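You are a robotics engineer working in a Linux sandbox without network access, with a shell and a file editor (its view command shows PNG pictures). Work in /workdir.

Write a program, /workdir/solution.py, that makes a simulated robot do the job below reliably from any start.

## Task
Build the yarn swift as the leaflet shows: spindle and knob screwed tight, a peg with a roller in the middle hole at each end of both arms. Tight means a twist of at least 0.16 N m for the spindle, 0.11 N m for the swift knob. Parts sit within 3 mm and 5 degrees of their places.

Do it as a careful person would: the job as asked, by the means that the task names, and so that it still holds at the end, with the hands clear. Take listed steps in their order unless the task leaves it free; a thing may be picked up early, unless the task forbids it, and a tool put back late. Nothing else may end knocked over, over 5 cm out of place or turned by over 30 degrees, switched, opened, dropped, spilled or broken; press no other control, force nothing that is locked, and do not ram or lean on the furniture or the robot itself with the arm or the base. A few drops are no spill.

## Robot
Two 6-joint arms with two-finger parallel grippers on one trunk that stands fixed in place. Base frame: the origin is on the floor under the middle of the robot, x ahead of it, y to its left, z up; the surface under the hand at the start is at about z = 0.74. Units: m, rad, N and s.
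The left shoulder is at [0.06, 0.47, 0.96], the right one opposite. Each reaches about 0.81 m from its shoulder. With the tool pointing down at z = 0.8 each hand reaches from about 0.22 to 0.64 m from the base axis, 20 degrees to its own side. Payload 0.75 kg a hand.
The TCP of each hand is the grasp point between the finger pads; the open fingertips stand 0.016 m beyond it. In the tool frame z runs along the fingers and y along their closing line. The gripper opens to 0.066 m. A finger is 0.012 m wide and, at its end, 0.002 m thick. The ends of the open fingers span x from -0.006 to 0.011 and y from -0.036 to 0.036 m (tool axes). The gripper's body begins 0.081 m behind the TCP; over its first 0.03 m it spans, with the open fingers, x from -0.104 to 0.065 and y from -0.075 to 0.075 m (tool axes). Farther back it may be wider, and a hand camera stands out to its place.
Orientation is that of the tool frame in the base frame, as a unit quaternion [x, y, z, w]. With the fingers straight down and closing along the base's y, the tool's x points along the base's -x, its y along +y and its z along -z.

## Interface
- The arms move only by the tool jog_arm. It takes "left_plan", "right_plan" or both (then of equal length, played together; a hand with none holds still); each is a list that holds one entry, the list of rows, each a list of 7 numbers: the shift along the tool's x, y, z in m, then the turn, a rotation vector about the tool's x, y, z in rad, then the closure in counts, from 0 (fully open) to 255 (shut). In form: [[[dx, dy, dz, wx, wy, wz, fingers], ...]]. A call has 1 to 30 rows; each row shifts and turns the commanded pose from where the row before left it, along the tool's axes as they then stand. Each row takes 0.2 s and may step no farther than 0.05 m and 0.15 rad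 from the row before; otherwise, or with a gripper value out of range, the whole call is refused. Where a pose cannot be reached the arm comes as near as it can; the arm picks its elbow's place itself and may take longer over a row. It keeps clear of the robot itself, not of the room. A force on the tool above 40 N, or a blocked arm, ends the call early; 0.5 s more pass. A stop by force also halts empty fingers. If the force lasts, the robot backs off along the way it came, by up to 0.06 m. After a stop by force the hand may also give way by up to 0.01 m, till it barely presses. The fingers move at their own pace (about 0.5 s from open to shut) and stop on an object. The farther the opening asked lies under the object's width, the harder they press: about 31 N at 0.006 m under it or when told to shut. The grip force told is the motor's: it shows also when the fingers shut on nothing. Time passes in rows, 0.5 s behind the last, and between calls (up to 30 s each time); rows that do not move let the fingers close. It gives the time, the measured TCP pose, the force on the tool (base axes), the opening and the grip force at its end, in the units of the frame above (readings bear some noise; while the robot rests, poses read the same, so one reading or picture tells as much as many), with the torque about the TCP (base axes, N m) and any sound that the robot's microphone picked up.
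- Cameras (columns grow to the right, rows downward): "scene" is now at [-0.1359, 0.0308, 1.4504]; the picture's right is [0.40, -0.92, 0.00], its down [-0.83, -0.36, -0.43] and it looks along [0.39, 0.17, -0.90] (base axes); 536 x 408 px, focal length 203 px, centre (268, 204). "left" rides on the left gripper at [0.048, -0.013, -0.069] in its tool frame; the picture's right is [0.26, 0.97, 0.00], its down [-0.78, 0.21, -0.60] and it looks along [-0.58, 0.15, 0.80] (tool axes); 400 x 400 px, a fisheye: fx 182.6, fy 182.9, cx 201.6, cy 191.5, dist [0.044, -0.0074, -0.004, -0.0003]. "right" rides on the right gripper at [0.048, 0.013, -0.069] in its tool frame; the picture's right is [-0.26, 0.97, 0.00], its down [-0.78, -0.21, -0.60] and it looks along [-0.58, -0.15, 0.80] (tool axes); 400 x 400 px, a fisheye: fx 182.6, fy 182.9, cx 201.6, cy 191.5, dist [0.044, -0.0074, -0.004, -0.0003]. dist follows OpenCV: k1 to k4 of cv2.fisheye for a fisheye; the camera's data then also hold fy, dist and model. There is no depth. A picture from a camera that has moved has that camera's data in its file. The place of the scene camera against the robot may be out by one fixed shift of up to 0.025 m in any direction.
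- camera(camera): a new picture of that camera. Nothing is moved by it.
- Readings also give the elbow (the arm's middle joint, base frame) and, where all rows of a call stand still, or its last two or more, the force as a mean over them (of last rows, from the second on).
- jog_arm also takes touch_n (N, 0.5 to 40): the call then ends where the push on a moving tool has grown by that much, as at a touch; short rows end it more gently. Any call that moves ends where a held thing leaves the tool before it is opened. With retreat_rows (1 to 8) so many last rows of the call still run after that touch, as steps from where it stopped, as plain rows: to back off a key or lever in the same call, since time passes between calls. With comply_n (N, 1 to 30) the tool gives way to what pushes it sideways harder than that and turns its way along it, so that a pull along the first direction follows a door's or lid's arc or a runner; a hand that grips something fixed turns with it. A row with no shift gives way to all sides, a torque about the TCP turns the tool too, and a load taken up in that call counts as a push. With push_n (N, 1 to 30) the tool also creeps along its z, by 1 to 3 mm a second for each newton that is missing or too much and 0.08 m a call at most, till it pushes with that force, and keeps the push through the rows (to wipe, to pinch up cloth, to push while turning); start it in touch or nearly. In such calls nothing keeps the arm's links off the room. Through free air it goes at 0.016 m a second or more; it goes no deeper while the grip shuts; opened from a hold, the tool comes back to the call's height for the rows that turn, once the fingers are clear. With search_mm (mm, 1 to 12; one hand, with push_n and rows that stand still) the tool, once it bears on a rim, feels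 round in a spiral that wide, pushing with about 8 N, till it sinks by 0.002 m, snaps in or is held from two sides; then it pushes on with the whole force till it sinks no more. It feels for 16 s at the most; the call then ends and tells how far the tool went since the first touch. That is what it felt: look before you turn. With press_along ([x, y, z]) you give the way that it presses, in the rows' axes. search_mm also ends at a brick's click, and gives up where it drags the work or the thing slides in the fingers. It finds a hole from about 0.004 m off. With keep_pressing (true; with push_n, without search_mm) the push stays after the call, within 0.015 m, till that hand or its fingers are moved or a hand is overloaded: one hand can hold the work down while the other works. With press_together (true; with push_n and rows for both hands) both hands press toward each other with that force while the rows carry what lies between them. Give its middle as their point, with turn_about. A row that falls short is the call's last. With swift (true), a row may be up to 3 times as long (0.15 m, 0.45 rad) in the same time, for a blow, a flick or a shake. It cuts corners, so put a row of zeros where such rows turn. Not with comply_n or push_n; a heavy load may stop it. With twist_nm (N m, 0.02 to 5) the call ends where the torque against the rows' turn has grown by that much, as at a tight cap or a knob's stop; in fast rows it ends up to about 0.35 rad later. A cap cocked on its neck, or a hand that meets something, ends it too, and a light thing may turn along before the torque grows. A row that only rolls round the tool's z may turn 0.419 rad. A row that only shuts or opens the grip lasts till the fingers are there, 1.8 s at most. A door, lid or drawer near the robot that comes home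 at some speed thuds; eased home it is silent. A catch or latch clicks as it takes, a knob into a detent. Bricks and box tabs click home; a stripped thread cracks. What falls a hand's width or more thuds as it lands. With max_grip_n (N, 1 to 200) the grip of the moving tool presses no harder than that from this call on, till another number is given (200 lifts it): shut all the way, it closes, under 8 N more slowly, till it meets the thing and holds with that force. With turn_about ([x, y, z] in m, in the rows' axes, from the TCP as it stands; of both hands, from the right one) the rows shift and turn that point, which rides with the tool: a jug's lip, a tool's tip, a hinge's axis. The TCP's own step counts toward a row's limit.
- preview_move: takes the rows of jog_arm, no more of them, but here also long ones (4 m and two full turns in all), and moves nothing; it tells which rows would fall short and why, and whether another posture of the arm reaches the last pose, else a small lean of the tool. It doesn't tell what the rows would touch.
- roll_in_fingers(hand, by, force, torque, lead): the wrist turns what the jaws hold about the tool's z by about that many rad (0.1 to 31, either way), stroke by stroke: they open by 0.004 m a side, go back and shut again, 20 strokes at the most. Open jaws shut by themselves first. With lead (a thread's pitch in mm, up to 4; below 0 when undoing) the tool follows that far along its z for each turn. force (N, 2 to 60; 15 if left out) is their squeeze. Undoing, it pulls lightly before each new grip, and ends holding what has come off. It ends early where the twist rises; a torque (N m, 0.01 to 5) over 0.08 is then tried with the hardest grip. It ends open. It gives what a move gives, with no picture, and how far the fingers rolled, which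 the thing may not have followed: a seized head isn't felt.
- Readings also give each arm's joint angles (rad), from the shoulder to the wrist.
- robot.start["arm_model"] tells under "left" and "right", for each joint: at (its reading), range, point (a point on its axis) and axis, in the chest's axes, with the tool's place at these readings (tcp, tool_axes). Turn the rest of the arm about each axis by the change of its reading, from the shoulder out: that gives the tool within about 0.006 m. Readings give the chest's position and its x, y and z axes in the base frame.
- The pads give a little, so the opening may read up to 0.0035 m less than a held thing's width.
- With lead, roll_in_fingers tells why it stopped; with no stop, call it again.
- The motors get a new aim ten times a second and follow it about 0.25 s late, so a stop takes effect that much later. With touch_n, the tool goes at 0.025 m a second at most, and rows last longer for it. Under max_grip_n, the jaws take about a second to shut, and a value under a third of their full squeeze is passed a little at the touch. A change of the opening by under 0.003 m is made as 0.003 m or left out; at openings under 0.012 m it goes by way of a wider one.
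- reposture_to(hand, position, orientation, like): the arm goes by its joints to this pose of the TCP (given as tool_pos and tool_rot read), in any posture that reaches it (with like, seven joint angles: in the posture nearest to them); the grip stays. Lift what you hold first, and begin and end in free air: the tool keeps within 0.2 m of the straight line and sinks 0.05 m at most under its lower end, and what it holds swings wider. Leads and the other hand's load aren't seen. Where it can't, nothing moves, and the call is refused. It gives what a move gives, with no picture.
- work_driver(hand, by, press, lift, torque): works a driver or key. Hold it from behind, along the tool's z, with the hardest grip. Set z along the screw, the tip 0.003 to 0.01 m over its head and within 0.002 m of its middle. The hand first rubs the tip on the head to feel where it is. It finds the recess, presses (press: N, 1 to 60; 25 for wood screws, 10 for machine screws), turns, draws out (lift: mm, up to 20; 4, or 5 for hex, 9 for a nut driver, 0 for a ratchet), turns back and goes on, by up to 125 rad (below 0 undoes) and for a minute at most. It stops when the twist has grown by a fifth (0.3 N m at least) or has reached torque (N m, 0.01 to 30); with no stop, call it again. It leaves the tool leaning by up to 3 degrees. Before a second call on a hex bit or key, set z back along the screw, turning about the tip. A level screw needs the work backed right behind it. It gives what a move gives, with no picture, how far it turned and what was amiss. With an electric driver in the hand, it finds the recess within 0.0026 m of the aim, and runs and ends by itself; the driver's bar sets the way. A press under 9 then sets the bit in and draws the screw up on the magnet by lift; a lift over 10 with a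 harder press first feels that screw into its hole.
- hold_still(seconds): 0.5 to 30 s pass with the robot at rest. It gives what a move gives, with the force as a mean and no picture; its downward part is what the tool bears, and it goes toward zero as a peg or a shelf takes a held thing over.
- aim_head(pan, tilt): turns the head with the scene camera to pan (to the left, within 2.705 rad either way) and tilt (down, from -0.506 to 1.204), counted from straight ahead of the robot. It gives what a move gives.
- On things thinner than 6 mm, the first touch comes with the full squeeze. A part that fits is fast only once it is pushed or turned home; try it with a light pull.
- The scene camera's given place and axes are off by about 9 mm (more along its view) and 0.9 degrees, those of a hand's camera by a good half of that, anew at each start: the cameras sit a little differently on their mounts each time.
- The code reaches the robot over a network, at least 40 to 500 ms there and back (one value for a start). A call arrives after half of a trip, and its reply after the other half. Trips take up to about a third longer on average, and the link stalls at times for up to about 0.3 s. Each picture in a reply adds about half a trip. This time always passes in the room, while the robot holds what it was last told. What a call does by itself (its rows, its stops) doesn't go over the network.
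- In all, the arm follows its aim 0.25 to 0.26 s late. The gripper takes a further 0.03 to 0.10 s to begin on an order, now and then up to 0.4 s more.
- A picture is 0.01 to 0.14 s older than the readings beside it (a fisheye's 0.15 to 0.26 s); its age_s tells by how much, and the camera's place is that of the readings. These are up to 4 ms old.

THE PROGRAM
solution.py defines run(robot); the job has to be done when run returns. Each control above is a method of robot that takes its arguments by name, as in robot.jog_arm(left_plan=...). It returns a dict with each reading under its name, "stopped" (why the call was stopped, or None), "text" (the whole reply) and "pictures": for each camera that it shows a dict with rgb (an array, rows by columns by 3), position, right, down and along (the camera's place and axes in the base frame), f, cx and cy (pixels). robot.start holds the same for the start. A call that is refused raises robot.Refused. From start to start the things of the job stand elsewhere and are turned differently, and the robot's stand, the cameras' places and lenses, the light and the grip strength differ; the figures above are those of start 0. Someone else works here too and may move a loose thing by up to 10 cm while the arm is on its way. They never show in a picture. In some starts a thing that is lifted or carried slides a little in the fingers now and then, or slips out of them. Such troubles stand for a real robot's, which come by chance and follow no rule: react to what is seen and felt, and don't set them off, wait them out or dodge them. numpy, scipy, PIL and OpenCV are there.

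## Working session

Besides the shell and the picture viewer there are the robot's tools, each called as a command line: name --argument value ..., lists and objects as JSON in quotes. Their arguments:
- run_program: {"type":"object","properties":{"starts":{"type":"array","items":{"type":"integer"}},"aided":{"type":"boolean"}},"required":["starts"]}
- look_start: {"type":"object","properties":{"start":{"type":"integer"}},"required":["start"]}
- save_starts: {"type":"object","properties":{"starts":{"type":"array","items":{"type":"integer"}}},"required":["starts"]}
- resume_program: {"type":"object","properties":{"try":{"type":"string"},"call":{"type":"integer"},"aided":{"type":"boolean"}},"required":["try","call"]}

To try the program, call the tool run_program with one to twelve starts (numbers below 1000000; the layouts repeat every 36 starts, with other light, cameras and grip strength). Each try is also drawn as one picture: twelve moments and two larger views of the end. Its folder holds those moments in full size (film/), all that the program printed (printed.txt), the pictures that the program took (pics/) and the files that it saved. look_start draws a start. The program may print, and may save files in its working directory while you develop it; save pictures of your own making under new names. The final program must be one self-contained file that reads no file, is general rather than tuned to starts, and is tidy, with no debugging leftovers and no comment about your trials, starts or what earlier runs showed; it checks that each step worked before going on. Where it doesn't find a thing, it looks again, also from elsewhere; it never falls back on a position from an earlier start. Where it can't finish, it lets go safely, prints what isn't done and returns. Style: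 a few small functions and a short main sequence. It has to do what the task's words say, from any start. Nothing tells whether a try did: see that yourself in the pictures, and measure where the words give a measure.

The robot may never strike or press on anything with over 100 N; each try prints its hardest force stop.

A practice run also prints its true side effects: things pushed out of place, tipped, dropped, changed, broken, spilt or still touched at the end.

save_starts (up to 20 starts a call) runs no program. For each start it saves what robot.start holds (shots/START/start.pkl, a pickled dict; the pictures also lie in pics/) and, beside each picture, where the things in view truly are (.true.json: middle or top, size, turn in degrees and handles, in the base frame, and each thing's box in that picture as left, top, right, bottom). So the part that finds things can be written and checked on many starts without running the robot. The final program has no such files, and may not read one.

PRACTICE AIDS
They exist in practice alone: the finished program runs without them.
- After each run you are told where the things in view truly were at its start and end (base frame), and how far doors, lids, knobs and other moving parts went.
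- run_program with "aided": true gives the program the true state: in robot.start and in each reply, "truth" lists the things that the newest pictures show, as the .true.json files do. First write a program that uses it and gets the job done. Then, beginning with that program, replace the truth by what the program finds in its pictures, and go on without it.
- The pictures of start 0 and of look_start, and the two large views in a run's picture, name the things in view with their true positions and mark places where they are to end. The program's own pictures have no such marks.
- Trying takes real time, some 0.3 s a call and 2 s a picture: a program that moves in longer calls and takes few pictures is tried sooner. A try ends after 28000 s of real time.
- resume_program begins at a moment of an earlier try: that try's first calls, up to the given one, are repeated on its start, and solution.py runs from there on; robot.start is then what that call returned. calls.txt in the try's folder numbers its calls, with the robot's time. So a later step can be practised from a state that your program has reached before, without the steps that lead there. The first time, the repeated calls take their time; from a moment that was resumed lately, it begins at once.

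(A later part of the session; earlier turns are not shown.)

```bash
cd /workdir && cat src/d_filter.py src/e_arm.py
```

```text
# ---------------------------------------------------------------- the filter

ON_TABLE = spread(1, 1, .02, .01, .01, 1)


class Node:
    """A pose, relative to a parent, that the filter estimates."""

    def __init__(self, world, parent, local, doubt):
        self.world, self.parent, self.local = world, parent, local
        self.block = slice(len(world.cov), len(world.cov) + len(doubt))
        world.cov = np.pad(world.cov, (0, len(doubt)))
        world.cov[self.block, self.block] = np.diag(doubt ** 2)
        world.nodes.append(self)

    @property
    def pose(self):
        return self.parent.pose @ self.local if self.parent else self.local

    def corrected(self, local, step):
        return nudge(local, step)

    def lever(self):
        """The step of this pose, about the origin, for a change of each of the filter's numbers."""
        lever = self.parent.lever() if self.parent else np.zeros((6, len(self.world.cov)))
        lever[:, self.block] = about(self.pose[:3, 3], self.parent.pose[:3, :3] if self.parent else np.eye(3))
        return lever


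class Part(Node, Body):
    """A thing on the table (no parent), in a hand or in the swift."""

    def __init__(self, world, kind):
        Node.__init__(self, world, None, np.eye(4), ON_TABLE)
        Body.__init__(self, SHAPES[kind])
        self.kind, self.known, self.missing, self.loose, self.handled = kind, False, True, False, False
        self.seat, self.shown, self.found, self.votes, self.mishaps = None, 0., 0., 0., 0

    @property
    def centre(self):
        return apply(self.pose, (self.low + self.high) / 2)

    def put(self, parent, pose, doubt, pivot=None):
        """Forgets the old estimate and starts from this pose in the base frame."""
        self.parent, self.local, self.known = parent, inv(parent.pose) @ pose if parent else pose, True
        self.world.cov[self.block] = self.world.cov[:, self.block] = 0
        self.loosen(doubt, pivot)

    def build_in(self, height):
        """Takes the part to be centred and level on its parent from now on."""
        local = frame(height * Z) @ turned(Z, heading(self.local[:3, 0]))
        self.put(self.parent, self.parent.pose @ local, spread(.2, .2, .1, .1, .1, 1.5))
        self.built_in = True

    def loosen(self, doubt, pivot=None):
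        """Allows for a shift of this size, and a turn about the pivot, in the parent's axes."""
        lever = np.eye(6) if pivot is None else about(pivot - self.local[:3, 3])
        self.world.cov[self.block, self.block] += lever * doubt ** 2 @ lever.T
        self.loose = True

    def tie_to(self, camera):
        """Makes a place that was read off a picture share the errors of that camera."""
        lever, sight = inv(about(self.pose[:3, 3])) @ camera.lever(), self.centre - camera.pose[:3, 3]
        lever[:3] -= np.outer(sight / sight[2], lever[2])
        lever[3:5] = 0
        mixing = np.eye(len(self.world.cov))
        mixing[self.block] += lever
        self.world.cov = mixing @ self.world.cov @ mixing.T

    def turn_round(self):
        """Counts a symmetric part's ends the other way round."""
        self.local = self.local @ turned(Z, np.pi)
        for child in self.world.parts:
            if child.parent is self:
                child.local = turned(Z, np.pi) @ child.local

    def lineage(self):
        """This part and those that carry it, down to the one on the table or in a hand."""
        return [self] + (self.parent.lineage() if isinstance(self.parent, Part) else [])

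    def family(self):
        return [self] + [part for child in self.world.parts if child.parent is self for part in child.family()]


class Fixture(Body):
    """Solids that ride on a hand."""

    def __init__(self, arm, solids):
        super().__init__(solids)
        self.parent, self.lever = arm, arm.lever

    @property
    def pose(self):
        return self.parent.pose


class World:
    """All estimated poses and their covariance."""

    def __init__(self):
        self.nodes, self.cov, self.random = [], np.zeros((0, 0)), np.random.default_rng(0)
        self.parts = [Part(self, kind) for kind in [*SHAPES, *[PEG, ROLLER] * 3]]
        self.arms, self.bare, self.backdrop, self.table = [], 0, TABLE, np.ones(GRID, bool)

    def known(self, but=()):
        return [part for part in self.parts if part.known and part not in but]

    def all(self, kind):
        return [part for part in self.parts if part.kind == kind]

    def memory(self):
        return self.cov.copy(), [vars(node).copy() for node in self.nodes]

    def recall(self, memory):
        self.cov = memory[0].copy()
        for node, state in zip(self.nodes, memory[1]):
            vars(node).update(state)

    def fit(self, view, bodies, needed=.35):
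        """Corrects the estimate by the outlines of these bodies; gives those that the picture confirms."""
        before, others = [node.local for node in self.nodes], self.known(but=bodies)
        levers = np.array([body.lever() for body in bodies]) - view.camera.lever()
        change, trusted = np.zeros(len(self.cov)), np.ones(len(bodies), bool)

        def residuals():
            poses = np.array([body.pose for body in bodies])[edges["owner"]]
            edges["point"] = np.einsum("nij,nj->ni", poses[:, :3, :3], edges["local"]) + poses[:, :3, 3]
            pixels, slope = slopes(view, edges)
            return ((places - pixels) * edges["normal"]).sum(1), slope

        def solve(slack):
            miss, slope = residuals()
            weight = good * edges["weight"] * edges["sure"] / (1 + (miss / slack) ** 2) / .8 ** 2
            information, pull = np.zeros_like(self.cov), np.zeros_like(change)
            for number in np.flatnonzero(trusted):
                own = edges["owner"] == number
                weighed = levers[number].T @ (slope[own].T * weight[own])
                information += weighed @ slope[own] @ levers[number]
                pull += weighed @ miss[own]
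            cov = np.linalg.solve(np.eye(len(change)) + self.cov @ information, self.cov)
            change[:] = cov @ (pull + information @ change)
            for node, local in zip(self.nodes, before):
                node.local = node.corrected(local, change[node.block])
            return (cov + cov.T) / 2

        edges = outline(view, bodies, others)
        for body in bodies:
            body.shown = body.found = 0.0
        if len(edges) < 8:
            return []
        values, vectors = np.linalg.eigh(self.cov)
        draws = vectors * np.sqrt(values.clip(0)) @ self.random.standard_normal((len(values), 500))
        start = search(view, edges, 1.3 * (levers @ draws).swapaxes(1, 2))
        for reach in (4, 3, 2):
            if reach < 4 and len(again := outline(view, bodies, others)) >= 8:
                edges, start = again, again["pixel"]
            places, good = match(view, edges, start, reach)
            solve(99 if reach == 4 else reach / 3)
            solve(reach / 4)
        found = (abs(residuals()[0]) < 1) * (good / .6).clip(0, 1)
        for number, body in enumerate(bodies):
            own = edges["owner"] == number
            body.shown = edges["weight"][own] @ edges["sure"][own]
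            body.found = share_found(body, edges[own], found[own])
            trusted[number] = body.shown > 8 and body.found > needed
        self.cov = solve(.5)
        note(view, edges, found)  #dev
        return list(itertools.compress(bodies, trusted))

    def follow(self, view):
        """Fits the parts that should lie still, then one by one those that may have moved."""
        groups = {None: []}
        for part in sorted(self.known(), key=lambda part: len(part.lineage())):
            groups.setdefault(next((other for other in part.lineage() if other.loose), None), []).append(part)
        seen = [part for group in groups.values() if group for part in self.fit(view, group)]
        for part in seen:
            part.loosen(.08 * ON_TABLE)
            part.loose = part.missing = False
        for part in self.known(but=seen):
            plain = part.shown > 25 and norm(gap(view.camera.pose, part.pose)[:2]) < .25
            vouched = part.kind != RACK and any(member.found > .5 for member in part.family())
            part.missing |= plain and part.found < .25 and part.parent is None and not vouched
        return seen


# ---------------------------------------------------------------- the arms

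LOWEST = np.array([-3.0, -1.78, .36, -1.9, .12, -2.95])
HIGHEST = np.array([3.0, 1.20, 2.75, 1.9, 2.15, 2.95])
LAG = np.array([4.5, 0, 7, 3, 3, 5]) * 1e-3  # rad by which friction keeps each joint short of its aim
LIFT_LAG = np.array([0, .024, 0, 0, 0, 0])  # and so much more for each metre of reach
RUN_UP = np.array([24, 40, 30, 24, 26, 32]) * 1e-3  # rad that bring each joint to a steady slide
STIFFNESS = np.array([170, 200, 220, 30, 80, 30])  # N m / rad
WOBBLE = spread(1.2, 1.2, .8, .25, .25, .6)  # the part of the tool's error that changes from pose to pose
WIDE, EMPTY = .066, .004


def shoulder(side):
    return np.array([.06, .47 * side, .96])


def forward(side, joints):
    """The tool's pose, and its step for a turn of each joint."""
    links = ((0, 0, 0), (.0595, 0, .3), (0, 0, .3), (0, 0, 0), (0, 0, 0), (0, 0, .1998))
    T, axes, pivots = frame(shoulder(side)), [], []
    for angle, axis, link in zip(np.moveaxis(joints, -1, 0), (-side * Z, Y, Y, -side * Z, Y, -side * Z), links):
        T = T @ turned(axis, angle)
        axes.append(T[..., :3, :3] @ axis)
        pivots.append(T[..., :3, 3])
        T = T @ frame(link)
    return T, np.moveaxis(np.concatenate([np.cross(axes, T[..., :3, 3] - np.array(pivots)), axes], -1), 0, -1)


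def backward(side, T, elbow=0.):
    """The joint angles for a pose of the tool, drawn in as far as it takes to keep the elbow bent by so much."""
    x, y, z = np.moveaxis(T[..., :3, 3] - .1998 * T[..., :3, 2] - shoulder(side), -1, 0)
    upper, crook = np.hypot(.0595, .3), np.arctan2(.0595, .3)
    bend = np.arccos(np.clip((x * x + y * y + z * z - upper ** 2 - .09) / (.6 * upper), -1, 1)).clip(elbow - crook)
    swing = np.arctan2(y, x)
    lean = np.arctan2(np.hypot(x, y), z) - np.arctan2(.3 * np.sin(bend), upper + .3 * np.cos(bend))
    M = np.moveaxis(turned(Y, -lean - bend) @ turned(Z, -swing) @ T, (-2, -1), (0, 1))
    return np.stack([-side * swing, lean - crook, bend + crook, -side * np.arctan2(M[1, 2], M[0, 2]),
                     np.arccos(np.clip(M[2, 2], -1, 1)), -side * np.arctan2(M[2, 1], -M[2, 0])], -1)


def leeway(joints):
    """How far the nearest joint is from its limit."""
    return np.minimum(joints - LOWEST, HIGHEST - joints).min(-1)


class Arm(Node):
    """One arm with its camera. Its pose is the true one: the reading plus the estimated errors.

    These are the wobble (6), the joints' offsets (6) and sag (3), and the shoulder's shift (3).
    """

    def __init__(self, world, robot, name):
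        super().__init__(world, None, np.zeros(18), np.r_[WOBBLE, .02, .015, .015, .05, .03, .03, [.02] * 3, [.005] * 3])
        self.robot, self.name, self.side = robot, name, 1 if name == "left" else -1
        self.take_in(robot.start)
        self.aim, self.closure, self.push, self.looked_at = self.reading, 0, 0, self.joints
        self.aim_known, self.sag, self.lead = False, np.array([0, -.007, -.011, 0, 0, 0]), np.zeros(6)
        picture = robot.start["pictures"][name]
        axes = Rotation.from_matrix(np.array([picture[key] for key in ("right", "down", "along")]).T).as_matrix()
        mount = inv(self.reading) @ frame(picture["position"], axes)
        self.camera = Node(world, self, mount, spread(4, 4, 5, .3, .3, .3))
        self.table_colour = np.array([130., 148, 162])
        world.arms.append(self)

    def errors(self, joints):
        steps = forward(self.side, joints)[1]
        same = np.broadcast_to(np.eye(6), steps.shape)
        return np.concatenate([same, steps, (steps * steps[..., 2:3, :])[..., [1, 2, 4]], same[..., :3]], -1)

    @property
    def load(self):
        return next((part for part in self.world.parts if part.parent is self), None)

    @property
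    def other(self):
        return next(arm for arm in self.world.arms if arm is not self)

    @property
    def pose(self):
        return nudge(self.reading, self.effect @ self.local)

    def corrected(self, local, step):
        return local + step

    def lever(self):
        lever = np.zeros((6, len(self.world.cov)))
        lever[:, self.block] = about(self.pose[:3, 3]) @ self.effect
        return lever

    def pose_at(self, joints):
        return nudge(forward(self.side, joints)[0], self.errors(joints) @ self.local)

    def joints_for(self, pose, elbow=0.):
        """The joint readings at which the tool truly has this pose, whether or not the joints go so far."""
        joints = backward(self.side, pose, elbow)
        for _ in range(2):
            joints = backward(self.side, nudge(pose, -self.errors(joints) @ self.local), elbow)
        return joints

    def take_in(self, reply):
        turn = Rotation.from_quat(reply[self.name + "_tool_rot"]).as_matrix()
        self.reading = frame(reply[self.name + "_tool_pos"], turn)
        self.joints = backward(self.side, self.reading)
        self.effect = self.errors(self.joints)
        self.opening = reply[self.name + "_grip_width"]
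        self.force, self.twist = np.array(reply[self.name + "_contact_force"]), reply[self.name + "_ft_torque"][2]
        return reply

    def send(self, aims):
        """Commands these poses, a row each, and keeps track of where the robot is aiming."""
        for first in range(0, len(aims), 30):
            poses = [self.aim, *aims[first:first + 30]]
            rows = [[*gap(np.eye(4), inv(a) @ b).tolist(), self.closure] for a, b in zip(poses, poses[1:])]
            reply = self.take_in(self.robot.jog_arm(**{self.name + "_plan": [rows]}))
            self.aim = poses[-1]
            if reply["stopped"] or "out of reach" in reply["text"] or norm(gap(self.aim, self.reading)[:3]) > .07:
                self.aim, self.aim_known = self.reading, False
                raise Trouble(reply["stopped"] or "the hand fell short of its aim")
            if self.load and self.opening < EMPTY:
                raise Trouble(f"the {self.load.kind} has slipped out")

    def regain_aim(self):
        """Tells the robot, in free air, to aim just where it is thought to."""
        if not self.aim_known:
            joints = self.joints.clip(LOWEST + .15, HIGHEST - .1)
            pose = forward(self.side, joints)[0]
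            try:
                self.take_in(self.robot.reposture_to(
                    hand=self.name, position=pose[:3, 3].tolist(), like=np.insert(joints, 2, 0).tolist(),
                    orientation=Rotation.from_matrix(pose[:3, :3]).as_quat().tolist()))
            except self.robot.Refused as refusal:
                raise Trouble(refusal) from None
            self.aim, self.aim_known = pose, True

    def run(self, way, push=0., trust=0.):
        """Goes through these joint angles, aiming off by what sag, friction and a downward push will take.

        Trust is the share of the remaining miss that is put down to sag.
        """
        aims, levers = [self.aim], -forward(self.side, way)[1][:, 2]
        for row, (last, joints, lever) in enumerate(zip([self.joints, *way], way, levers), 1):
            bent = lever * np.interp(row, (0, 3 if push else 1), (self.push, push)) / STIFFNESS
            self.lead = np.clip(self.lead + 2 * (joints - last), -LAG - 2 * LIFT_LAG * lever, LAG)
            self.lead[1] *= push <= 0
            aim = np.clip(joints + self.sag + self.lead + bent, LOWEST, HIGHEST)
            aims += list(between(aims[-1], forward(self.side, aim)[0], .048))
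        self.push = push
        self.send(aims[1:])
        self.sag += trust * np.clip(way[-1] - self.joints, -.02, .02)

    def line(self, pose, pace=.02, trust=0.):
        """Moves straight to a pose, by at most pace a row."""
        self.run(self.joints_for(between(self.pose, pose, pace)), trust=trust)

    def approach(self, pose, trust):
        """Comes down on a pose in free air, always in the same way, and learns from what is amiss."""
        joints, above = self.joints_for(raised(pose, [0, .005]))
        run_up = RUN_UP * np.where([0, 0, 1, 0, 1, 0], np.sign(above - joints), [1, -1, 0, -1, 0, 1])
        self.run(joints + np.outer([1, 1, .8, .6, .45, .3, .15, 0], run_up), trust=trust)
        say('approach', mm(gap(pose, self.pose)))  #dev

    def grip(self, opening):
        before, self.closure = self.closure, int(np.clip(round(255 * (1 - opening / WIDE)), 0, 255))
        if self.closure != before:
            self.send([self.aim])

    def steady_twist(self):
        return np.mean([self.twist] + [self.robot.hold_still(seconds=.5)[self.name + "_ft_torque"][2] for _ in range(3)])

    def picture(self):
        """Takes a picture and scales its colours to those of the table."""
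        kept = np.exp(-.02 - norm(self.joints - self.looked_at) / .8)
        wobble, cov = slice(self.block.start, self.block.start + 6), self.world.cov
        self.local, self.looked_at = self.local * np.r_[[kept] * 6, [1] * 12], self.joints
        cov[wobble] *= kept
        cov[:, wobble] *= kept
        cov[wobble, wobble] += np.diag((1 - kept ** 2) * WOBBLE ** 2 + spread(0, 0, 0, .1, .1, .4) ** 2)
        hands = [Fixture(arm, fingers(arm.opening) + knuckles(arm.opening) + [PALM] * (arm is not self)) for arm in self.world.arms]
        view = View(self.robot.camera(camera=self.name)["pictures"][self.name], self.camera, hands)
        pixels = np.mgrid[10:400:12, 10:300:12].reshape(2, -1).T
        x, y, _ = view.on_plane(pixels, TABLE).T
        bare = view.inside(pixels) & (.2 < x) & (x < .65) & (-.35 < y) & (y < .85)
        colours = view.sample(pixels[None])[0]
        bare &= cast(view, pixels, [PLATE, *hands, *self.world.known()])[1] < 0
        bare &= resemblance(colours, self.table_colour, .08, 1.5) > .5
        if bare.sum() > 20:
            self.table_colour = np.median(colours[bare], 0)
        view.image, view.white = view.image / self.table_colour.astype(np.float32), view.white / self.table_colour
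        return view

    def find_camera(self):
        """Finds how the camera sits on the hand from the outlines of the fingers; tells if they fit."""
        looks = []
        for opening in (.02, .04, WIDE):
            self.grip(opening)
            view = self.picture()
            view.hands = [Fixture(self, knuckles(self.opening) + [box((-60, 20), (-99, 99), (-70, -42), "finger", step=999)])]
            looks.append((view, Fixture(self, fingers(self.opening))))
        before = self.world.memory()
        for view, tips in looks:
            self.world.fit(view, [tips], needed=.25)
        say('CAMERA', self.name, [round(float(tips.found), 2) for _, tips in looks])  #dev
        fits = np.median([tips.found for _, tips in looks]) > .55
        if not fits:
            self.world.recall(before)
        return fits
```

```bash
cd /workdir && cat src/f_plan.py src/g_find.py
```

```text
# ---------------------------------------------------------------- room to move

CELL, CORNER, GRID = 2 * MM, np.array([-.1, -.9]), (1050, 550)
DOWN = turned(Y, np.pi)


def cells(points):
    return ((points[..., :2] - CORNER) / CELL).round().astype(int).clip(0, np.array(GRID[::-1]) - 1)


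def disc(radius):
    return cv2.getStructuringElement(cv2.MORPH_ELLIPSE, (2 * round(radius / CELL) + 1,) * 2)


def heights_of(bodies):
    """A map of how high these bodies stand."""
    heights = np.full(GRID, TABLE, np.float32)
    solids = [apply(body.pose, solid.corners) for body in bodies for solid in body.solids]
    for corners in sorted(solids, key=lambda corners: corners[:, 2].max()):
        cv2.fillConvexPoly(heights, cv2.convexHull(cells(corners).astype(np.int32)), corners[:, 2].max())
    return heights


class Relief:
    """The heights of all that stands in the way of a hand."""

    def __init__(self, world, but=(), more=()):
        self.widened = {0: np.maximum(world.backdrop, heights_of([PLATE, MOUNTS, *world.known(but), *more]))}

    def room(self, points, margin):
        """How far the lowest of these points is above all that stands within the margin."""
        if margin not in self.widened:
            self.widened[margin] = cv2.dilate(self.widened[0], disc(margin))
        column, row = np.moveaxis(cells(points), -1, 0)
        return (points[..., 2] - self.widened[margin][row, column]).min(-1)

    def bare_under(self, body, poses, margin):
        """Whether the table is free under a body in each of these poses."""
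        points = apply(poses, lattice(body.low, body.high, .02))
        return self.room(points * (1, 1, 0) + (TABLE + MM) * Z, margin) > 0


def lattice(low, high, spacing):
    counts = np.ceil(np.subtract(high, low) / spacing).astype(int) + 1
    return np.array(list(itertools.product(*map(np.linspace, low, high, counts))))


def finger_points(opening):
    ends = np.array([solid.corners for solid in fingers(opening)]).reshape(2, 2, 2, 2, 3)
    along, across = np.array([0, .06, .13, .2, .3, .42, .55, .7, .85, 1, 1.15]), np.linspace(0, 1, 5)
    return np.einsum("ai,bj,faybk->fyijk", [1 - along, along], [1 - across, across], ends).reshape(-1, 3)


# Points on the hand's rail, camera, bracket and wrist.
HOUSING = np.vstack([lattice((-38, -82, -110), (35, 82, -76), (19, 19, 40)), lattice((35, -32, -90), (68, 32, -66), (19, 19, 40)),
                     lattice((-112, -34, -132), (-38, 34, -92), (19, 19, 40)), lattice((-45, -45, -240), (45, 45, -150), 45)]) * MM


def way_to(arm, goal, obstacles=()):
    """Joint angles that take the hand up, over all that is in the way, and down to a pose; none if it is blocked."""
    load, start = arm.load, arm.pose
    relief = Relief(arm.world, load.family() if load else (), obstacles)
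    points = np.vstack([HOUSING, finger_points(arm.opening)[::4]])
    if load:
        points = np.vstack([points, apply(load.local, lattice(load.low, load.high, .03))])
    elbow = np.clip(min(arm.joints[2], arm.joints_for(goal)[2]), LOWEST[2], .7)
    unsure = any(part.missing for part in arm.world.parts)
    detours = [(.5, 0), *itertools.product((.5, .25, .75), (-.06, .06, -.12))]  # where along the way it bows, and how far
    for margin, level, (where, bow) in itertools.product((.02, .004), np.arange(.9 if unsure else .78, 1.1, .02), detours):
        tops = [raised(pose, max(0, level - pose[2, 3])) for pose in (start, goal)]
        first, last = arm.joints_for(np.array(tops), elbow).clip(LOWEST, HIGHEST)
        middle = backward(arm.side, frame(bow * X) @ forward(arm.side, first + where * (last - first))[0], elbow)
        steps = max(abs(last - first).max() / .12, norm(gap(*tops)[:3]) / .03) * (1 + 4 * abs(where - .5))
        share = np.linspace(0, 1, int(steps) + 2)[:, None]
        across = (first + share * (last - first) + share * (1 - share) * (4 * middle - 2 * (first + last))).clip(LOWEST, HIGHEST)
        if relief.room(apply(arm.pose_at(across), points), margin).min() > .018:
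            up, down = (arm.joints_for(between(*ends, .025), elbow) for ends in ((start, tops[0]), (tops[1], goal)))
            return np.vstack([up, across[1:], down]).clip(LOWEST, HIGHEST)
    return []


def travel(arm, goal):
    if not len(way := way_to(arm, goal)):
        raise Trouble("no free way for the hand")
    arm.run(way)


# ---------------------------------------------------------------- choosing grasps

TIP = np.array([3.5, 0, 16.9]) * MM
PITCHES = np.array([0, *[sign * angle for angle in (10, 20, 28, 35, 45, 55, 65, 78, 90, 102, 115, 125, 135, 150, 165)
                         for sign in (1, -1)], 180]) * DEG
NEVER = 1e3


class Hold:
    """Where the pads take a part, how far the fingertips go beyond, its width there, and the prices of some pitches."""

    def __init__(self, along, height, bite, width, prices=((0, 0),)):
        self.point, self.bite, self.width = np.array([along, 0, height]) * MM, bite * MM, width * MM
        self.prices = np.interp(PITCHES / DEG, *zip(*prices))[:, None]


HARD_TO_SEE = (-102, 2), (-90, 0), (-20, 0), (10, .5), (90, .5), (102, 2)
BY_THE_STUB = Hold(0, 8, 4, 8, ((-102, 1.2), (-101, NEVER), (101, NEVER), (102, 1.2)))
HOLDS = {
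    **dict.fromkeys(BARS, [Hold(33, 10, 5, 28)]), SPINDLE: [Hold(0, 26, 6, 28), BY_THE_STUB], SLEEVE: [Hold(0, 10, 6, 26)],
    THRUST: [Hold(0, 5, 4, 44)], WASHER: [Hold(0, 5, 4, 26)], KNOB: [Hold(0, 9, 6, 34)], RACK: [Hold(0, 18, 8, 60)],
    PEG: [Hold(0, 58, 7, 10, HARD_TO_SEE)], ROLLER: [Hold(0, 49, 9, 32, HARD_TO_SEE)]}


def twins(part, pose):
    """The poses in which the part looks and fits the same."""
    if part.kind in OBLONG:
        return pose @ turned(Z, [0, np.pi] if part.kind in BARS else [0])
    level = np.arctan2(pose[2, 1], pose[2, 0]) if abs(pose[2, 2]) < .7 else 0
    poses = pose @ turned(Z, level + np.arange(24) * 15 * DEG)
    return poses if part.kind in (SPINDLE, KNOB) else np.vstack([poses, poses @ raised(DOWN, part.high[2])])


def tool_on(hold, poses, pitch):
    """The tool's poses for holding a part that has these poses, drawn back so that the fingertips clear the table."""
    tools = poses @ frame(hold.point) @ turned(Y, pitch) @ DOWN @ frame(hold.bite * Z - TIP)
    tips = np.vstack([solid.corners[:4] for solid in fingers(hold.width + 10 * MM)])
    low = (TABLE + MM - apply(tools, tips)[..., 2].min(-1)) / np.maximum(-tools[..., 2, 2], .1)
    return tools @ frame(np.multiply.outer(low.clip(0, hold.bite), -Z))


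def strain(arm, tools, opening, relief):
    """How awkward these poses of the tool are: tilted, near a joint's limit or close to things."""
    cost, some = np.full(tools.shape[:-2], NEVER), tools[..., 2, 2] < -.3
    some[some] = leeway(backward(arm.side, tools[some])) > -.1
    if some.any():
        joints = arm.joints_for(tools[some])
        lifted = arm.joints_for(raised(tools[some], .09))
        free = np.min([leeway(joints), (joints[:, 2] - LOWEST[2]) / 2.5, (lifted[:, 2] - LOWEST[2]) / 2 + .04], 0)
        cost[some] = (2 * np.arccos(-tools[some, 2, 2].clip(-1, 1)) ** 2 + .03 * joints[:, 5] ** 2
                      + np.interp(free, (.02, .07, .3), (5, 1, 0), left=NEVER))
    tips = finger_points(opening)
    for points, beside, below, price in ((tips, 0, -3, NEVER), (HOUSING, 4, 0, NEVER), (tips, 2, 0, 4), (HOUSING, 10, 4, 4),
                                         (tips, 6, 0, .6), (HOUSING, 20, 12, .6), (tips, 10, 0, .3)):
        some = cost < NEVER
        cost[some] += price * (relief.room(apply(tools[some], points), beside * MM) < below * MM)
    return cost


def holds(part, pose, relief):
    """The strain of holding a part in this pose, for each arm, each hold at each pitch, and each twin pose."""
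    poses = twins(part, pose)
    return np.hstack([[strain(arm, tool_on(hold, poses, PITCHES[:, None]), hold.width + 14 * MM, relief) + hold.prices
                       for arm in part.world.arms] for hold in HOLDS[part.kind]])


def resting(part, spot, yaw=0., lying=False):
    """The pose of a part on the table with its middle over this spot; lying counts the quarter turns from upright."""
    pose = turned(Z, yaw) @ turned(Y, (98 if part.kind == SPINDLE else 90) * DEG * lying)
    corners = apply(pose, np.vstack([solid.corners for solid in part.solids]))
    return frame([*(spot[:2] - apply(pose, (part.low + part.high) / 2)[:2]), TABLE - corners[:, 2].min()]) @ pose


def free_places(part, relief, middle, count, yaw=0., lying=False):
    """Poses of a part on bare table, well apart, near this middle and if possible with room around."""
    spots = lattice((.24, -.45), (.58, .85), .012)
    poses = frame(np.c_[spots, np.zeros(len(spots))]) @ resting(part, np.zeros(2), yaw, lying)
    cost, found = norm((spots - middle[:2]) * [.6, 1], axis=1), []
    for margin, price in ((.01, NEVER), (.02, .06), (.035, .04)):
        cost[cost < NEVER] += price * ~relief.bare_under(part, poses[cost < NEVER], margin)
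    while len(found) < count and cost.min() < NEVER:
        found.append(poses[cost.argmin()])
        cost[norm(spots - spots[cost.argmin()], axis=1) < .06] = NEVER
    return found


def stopovers(part, relief):
    """Poses on the table in which a part could be set down and taken anew."""
    stands = part.kind not in (SPINDLE, PEG)
    lies = part.kind not in OBLONG and (part.pose[2, 2] < .7 or not stands)
    on_its_head, stops = part.kind == KNOB and part.pose[2, 2] < -.7, []
    for middle in np.array([(.32, 0), (.36, .45), (.36, -.25)]):
        stops += free_places(part, relief, middle, stands * (4 if middle[1] else 7), lying=2 * on_its_head)
        for yaw in np.arange(8 if lies or part.kind in OBLONG else 0) * np.pi / 4:
            stops += free_places(part, relief, middle, 2, yaw, lies)
    return stops


def route(part, goal, without=()):
    """The easiest way to bring a part to a goal, if need be setting it down to change hand or grasp.

    Gives the strain and the first leg: the arm, the hold, the tool's pose on the part and the stopover, if any.
    """
    world = part.world
    relief = Relief(world, but=[*part.family(), *without])
    first, last = holds(part, part.pose, relief), holds(part, goal, relief).min(2)
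    first += world.random.random(first.shape) * max(part.mishaps - 1, 0)  # what keeps failing is tried another way
    stops = [None] + (stopovers(part, relief) if (first.min(2) + last).min() > 2 else [])
    ends = [last] + [holds(part, stop, relief).min(2) + .7 for stop in stops[1:]]
    ends = np.array(ends)
    onward = np.r_[0, [NEVER] * (len(ends) - 1)]
    for _ in range(2):
        onward = np.minimum(onward, ((ends[:, None] + ends).min((2, 3)) + onward).min(1))
    total = first + (ends + onward[:, None, None])[..., None]
    stop, arm, way, twin = np.unravel_index(total.argmin(), total.shape)
    hold, pitch = HOLDS[part.kind][way // len(PITCHES)], PITCHES[way % len(PITCHES)]
    grasp = inv(part.pose) @ tool_on(hold, twins(part, part.pose)[twin], pitch)
    say('route', part.kind, total.min(), 'stop', stop, world.arms[arm].name, 'pitch', pitch / DEG, 'width', hold.width / MM)  #dev
    return total.min(), world.arms[arm], hold, grasp, stops[stop]


# ---------------------------------------------------------------- finding parts

STRIDE = 3 * MM  # of the maps in which parts are sought


def unexplained(view, bodies):
    """A mask of the pixels that show neither the robot nor one of these bodies."""
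    pixels = np.mgrid[:400:2, :400:2].T.reshape(-1, 2) + .5
    clear = view.inside(pixels) & (cast(view, pixels, [PLATE, *view.hands, *bodies])[1] < 0)
    return cv2.resize(clear.reshape(200, 200).astype(np.float32), (400, 400))


def footprints(part, pose):
    """Masks, seen from above, of a part's first solid, of all of it and of a band around it."""
    half = int(norm(part.high - part.low) / 2 / STRIDE) + 6
    masks = np.zeros((len(part.solids), 2 * half + 1, 2 * half + 1), np.float32)
    for mask, solid in zip(masks, part.solids):
        corners = (apply(pose, solid.corners)[:, :2] * .95 / STRIDE + half).round().astype(np.int32)
        cv2.fillConvexPoly(mask, cv2.convexHull(corners), 1)
    whole = masks.max(0)
    return masks[0], whole, cv2.dilate(whole, disc(5 * CELL)) - cv2.dilate(whole, disc(2 * CELL))


def sightings(view, part, clear, needed):
    """Poses on the table, the likeliest first, where a patch of the part's colour has its size."""
    colour, bare = part.solids[0].colour[:3], bareness(view.image)
    hue_leeway = .07 + .25 * norm(unit(colour) - unit(np.ones(3)))
    coloured = np.max([resemblance(view.image, look, hue_leeway, .48) for look in view.looks(colour)], 0)
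    uneven = cv2.morphologyEx(np.log(view.image.mean(2) + .05), cv2.MORPH_GRADIENT, np.ones((3, 3)))
    layers = np.dstack([coloured, 1 - bare * np.interp(uneven, (.08, .2), (1, 0)), bare]) * clear[..., None]
    layers[..., 1:] += .5 - .5 * clear[..., None]
    ground = view.camera.pose[:2, 3] + STRIDE * np.mgrid[-150:151, -150:151].T
    near = norm(ground - view.camera.pose[:2, 3], axis=2) < .3
    poses = []
    for lying, yaws in postures(part):
        top = apply(resting(part, np.zeros(2), 0., lying), part.solids[0].corners)[:, 2].max() - lying % 2 * part.high[0]
        maps, found = view.sample(view.project(np.dstack([ground, np.full(near.shape, top)])), layers), []
        for yaw in yaws:
            masks = footprints(part, resting(part, np.zeros(2), yaw, lying))
            if maps[..., 0].sum() < .5 * masks[0].sum():
                break
            score = near * np.prod([cv2.filter2D(maps[..., k], -1, mask / mask.sum()) for k, mask in enumerate(masks)], 0)
            for _ in range(2):
                spot = ground.reshape(-1, 2)[score.argmax()]
                found.append((score.max(), resting(part, spot, yaw, lying)))
                score[norm(ground - spot, axis=2) < .03] = 0
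        found.sort(key=lambda sighting: -sighting[0])
        DEV.scores = [round(float(s), 2) for s, _ in found[:3]]  #dev
        poses += [pose for score, pose in found[:3] if score > needed]
    return poses


def postures(part):
    """The ways in which a part can rest: upright, on its side or upside down, with the headings that look different."""
    if part.kind not in (SPINDLE, PEG):
        yield 0, np.arange(0, 180 if part.kind in OBLONG else 1, 4) * DEG
    if part.kind == SPINDLE or part.handled and part.kind not in OBLONG:
        yield 1, np.arange(0, 360, 15) * DEG
    if part.kind == KNOB and part.handled:
        yield 2, [0.]


def distinctness(view, part, others):
    """How far (0 to 1) the picture has the part's colours within its outline and bare table around it."""
    corners = view.project(apply(part.pose, lattice(part.low, part.high, .05))).round().astype(int)
    (left, top), (right, bottom) = (corners.min(0) - 8).clip(0, 390), (corners.max(0) + 8).clip(10, 400)
    pixels = np.mgrid[left:right, top:bottom].T
    _, owner, colour = cast(view, np.vstack(pixels), [part, *others, PLATE, *view.hands])
    owner = np.where(view.inside(pixels), owner.reshape(pixels.shape[:2]), 99)
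    seen, own = view.sample(pixels), (owner == 0).astype(np.uint8)
    core = cv2.distanceTransform(own, cv2.DIST_L2, 3).clip(1, 2) - 1
    band = (cv2.distanceTransform(1 - own, cv2.DIST_L2, 3) < 6) & (owner != 0)
    open_ = band & (cv2.distanceTransform((owner < 0).astype(np.uint8), cv2.DIST_L2, 3) > 2)
    hidden = band & (owner > len(others)) & (part.kind not in OBLONG)
    alike = norm(unit(seen) - unit(view.looks(colour.reshape(seen.shape))), axis=3).min(0) < .14
    within = (core * alike * (1 - resemblance(seen, np.full(3, .9), .04, .3))).sum() / (core.sum() + 1)
    around = ((bareness(seen) * open_).sum() + 20) / (open_.sum() + .5 * hidden.sum() + 20)
    DEV.shares = np.round([within, around], 2).tolist()  #dev
    return min(within, around)


def free_holes(rack, parts):
    """The places in the peg block in which none of these parts stands."""
    return [at(4, 0, x) for x in RACK_HOLES
            if all(norm(gap(rack.pose @ at(4, 0, x), part.pose)[:3]) > .01 for part in parts if part is not rack)]


def whereabouts(view, part, others, needed):
    """Where a part may be, and how surely: in the block, on the table, about its seat, or askew on another part."""
    rack, seat = part.world.all(RACK)[0], part.seat
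    if part.kind in (PEG, SPINDLE) and rack.shown and not rack.missing:
        for hole in free_holes(rack, others):
            yield rack, rack.pose @ hole, spread(.2, .2, .2, .7, .7, 0)
    poses = sightings(view, part, unexplained(view, others), needed - (.3 if part.kind in (*OBLONG, SPINDLE) else .4))
    for pose in poses:
        yield None, pose, ON_TABLE * 4 if pose[2, 2] > .7 else spread(4, 4, 4, 4, 4, 8)
    if part.handled and seat.parent and not part.built_in:
        for share, lean in ((0, 3), (.45, 3), (.9, 14)):
            yield seat.parent, seat.over(seat.pose, share * seat.entry), spread(1, 1, 6, lean, lean, 3)
    if part.handled and part.kind in BARS:
        for pose in poses:
            yield None, frame(.014 * unit(gap(pose, view.camera.pose)[:3])) @ pose, spread(4, 4, 5, 10, 10, 4)


def spot(view, part, needed):
    """Seeks a part in the picture, and takes its place from there if outline and colours fit."""
    world = part.world
    others = [other for other in world.known(but=part.family()) if not other.missing]
    for parent, pose, doubt in whereabouts(view, part, others, needed):
        memory = world.memory()
        part.put(parent, pose, doubt)
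        if parent is None:
            part.tie_to(view.camera)
        DEV.shares = None  #dev
        fits = part in world.fit(view, [part], needed - .15 * (part.kind in OBLONG))
        confirmed = fits and (parent or part.shown > 15 and distinctness(view, part, others) > needed)
        if fits: say('SPOT', part.kind, DEV.scores, part.shown, part.found, (part.centre / MM).round(), DEV.shares, confirmed)  #dev
        if confirmed:
            for member in part.family():
                member.missing = part.kind == RACK and member is not part
            return
        world.recall(memory)


LOOKALIKES = {KNOB: OBLONG, SPINDLE: (ROLLER, RACK), PEG: (RACK, PALE)}


def spot_missing(view, world, needed):
    """Seeks the parts that are missing or fit badly, the large ones first, but none while one that looks like it is missing."""
    for part in sorted(world.parts, key=lambda part: -np.prod(part.high - part.low) * (part.kind not in LOOKALIKES)):
        doubtful = part.missing or part.shown > 25 and part.found < .6 and not part.handled
        if doubtful and not any(other.missing and other.kind in LOOKALIKES.get(part.kind, ()) for other in world.parts):
            spot(view, part, needed)


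def tell_apart(view, pair):
    """Weighs which of two bars of one length has its notch up, and swaps their names if need be."""
    world = pair[0].world
    for part, other in (pair, pair[::-1]):
        for sign, solids in ((1, part.solids), (-1, other.solids)):
            edges = outline(view, [Body(solids, part.pose)], world.known(but=[part]))
            edges = edges[abs(edges["local"][:, 0]) < .02]
            if len(edges) and part.found > .5 and not part.missing:
                part.votes += sign * edges["weight"] @ (match(view, edges, edges["pixel"], 1)[1] - .5)
    say('VOTES', [round(float(part.votes)) for part in pair], pair[0].kind)  #dev
    if pair[0].votes + pair[1].votes < 0 and not any(part.parent for part in pair):
        for part, kind in zip(pair, [part.kind for part in pair[::-1]]):
            part.kind, part.solids, part.votes = kind, SHAPES[kind], -part.votes


def map_table(view, world):
    """Notes where the table is bare; what else stands on it counts as high, and the wide leaflet as a steep ramp."""
    ground = np.dstack([CORNER + CELL * np.mgrid[:GRID[1], :GRID[0]].T, np.full(GRID, TABLE)])
    near = norm(ground - view.camera.pose[:3, 3], axis=2) < .6
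    world.bare += near * view.sample(view.project(ground), bareness(view.image) * unexplained(view, []))
    bare = cv2.morphologyEx((world.bare > .9).astype(np.uint8), cv2.MORPH_OPEN, disc(8 * MM))
    bare |= cv2.dilate((heights_of(world.known()) > TABLE + MM).astype(np.uint8), disc(8 * MM))
    bare = cv2.morphologyEx(bare, cv2.MORPH_CLOSE, disc(.02))
    rim = max(cv2.findContours(bare, cv2.RETR_EXTERNAL, cv2.CHAIN_APPROX_SIMPLE)[0], key=cv2.contourArea)
    table = cv2.fillConvexPoly(np.zeros_like(bare), cv2.convexHull(rim), 1)
    standing = cv2.morphologyEx(table & ~bare, cv2.MORPH_OPEN, disc(.02)) * (ground[..., 0] > .4)
    narrow = cv2.distanceTransform(standing, cv2.DIST_L2, 5) * CELL < .07
    leaflet = (standing > 0) & (cv2.distanceTransform(narrow.astype(np.uint8), cv2.DIST_L2, 5) * CELL < .11)
    heights = .2 * standing
    if leaflet.any():
        depths = ground[leaflet] @ (rot(np.outer(np.arange(-45, 46) * DEG, Z)) @ X).T
        depths -= depths.min(0)
        heights[leaflet] = (.02 + 2.2 * depths[:, depths.mean(0).argmin()]).clip(0, .31)
    world.backdrop = (TABLE + heights + 2 * MM * (1 - (table & bare))).astype(np.float32)
```

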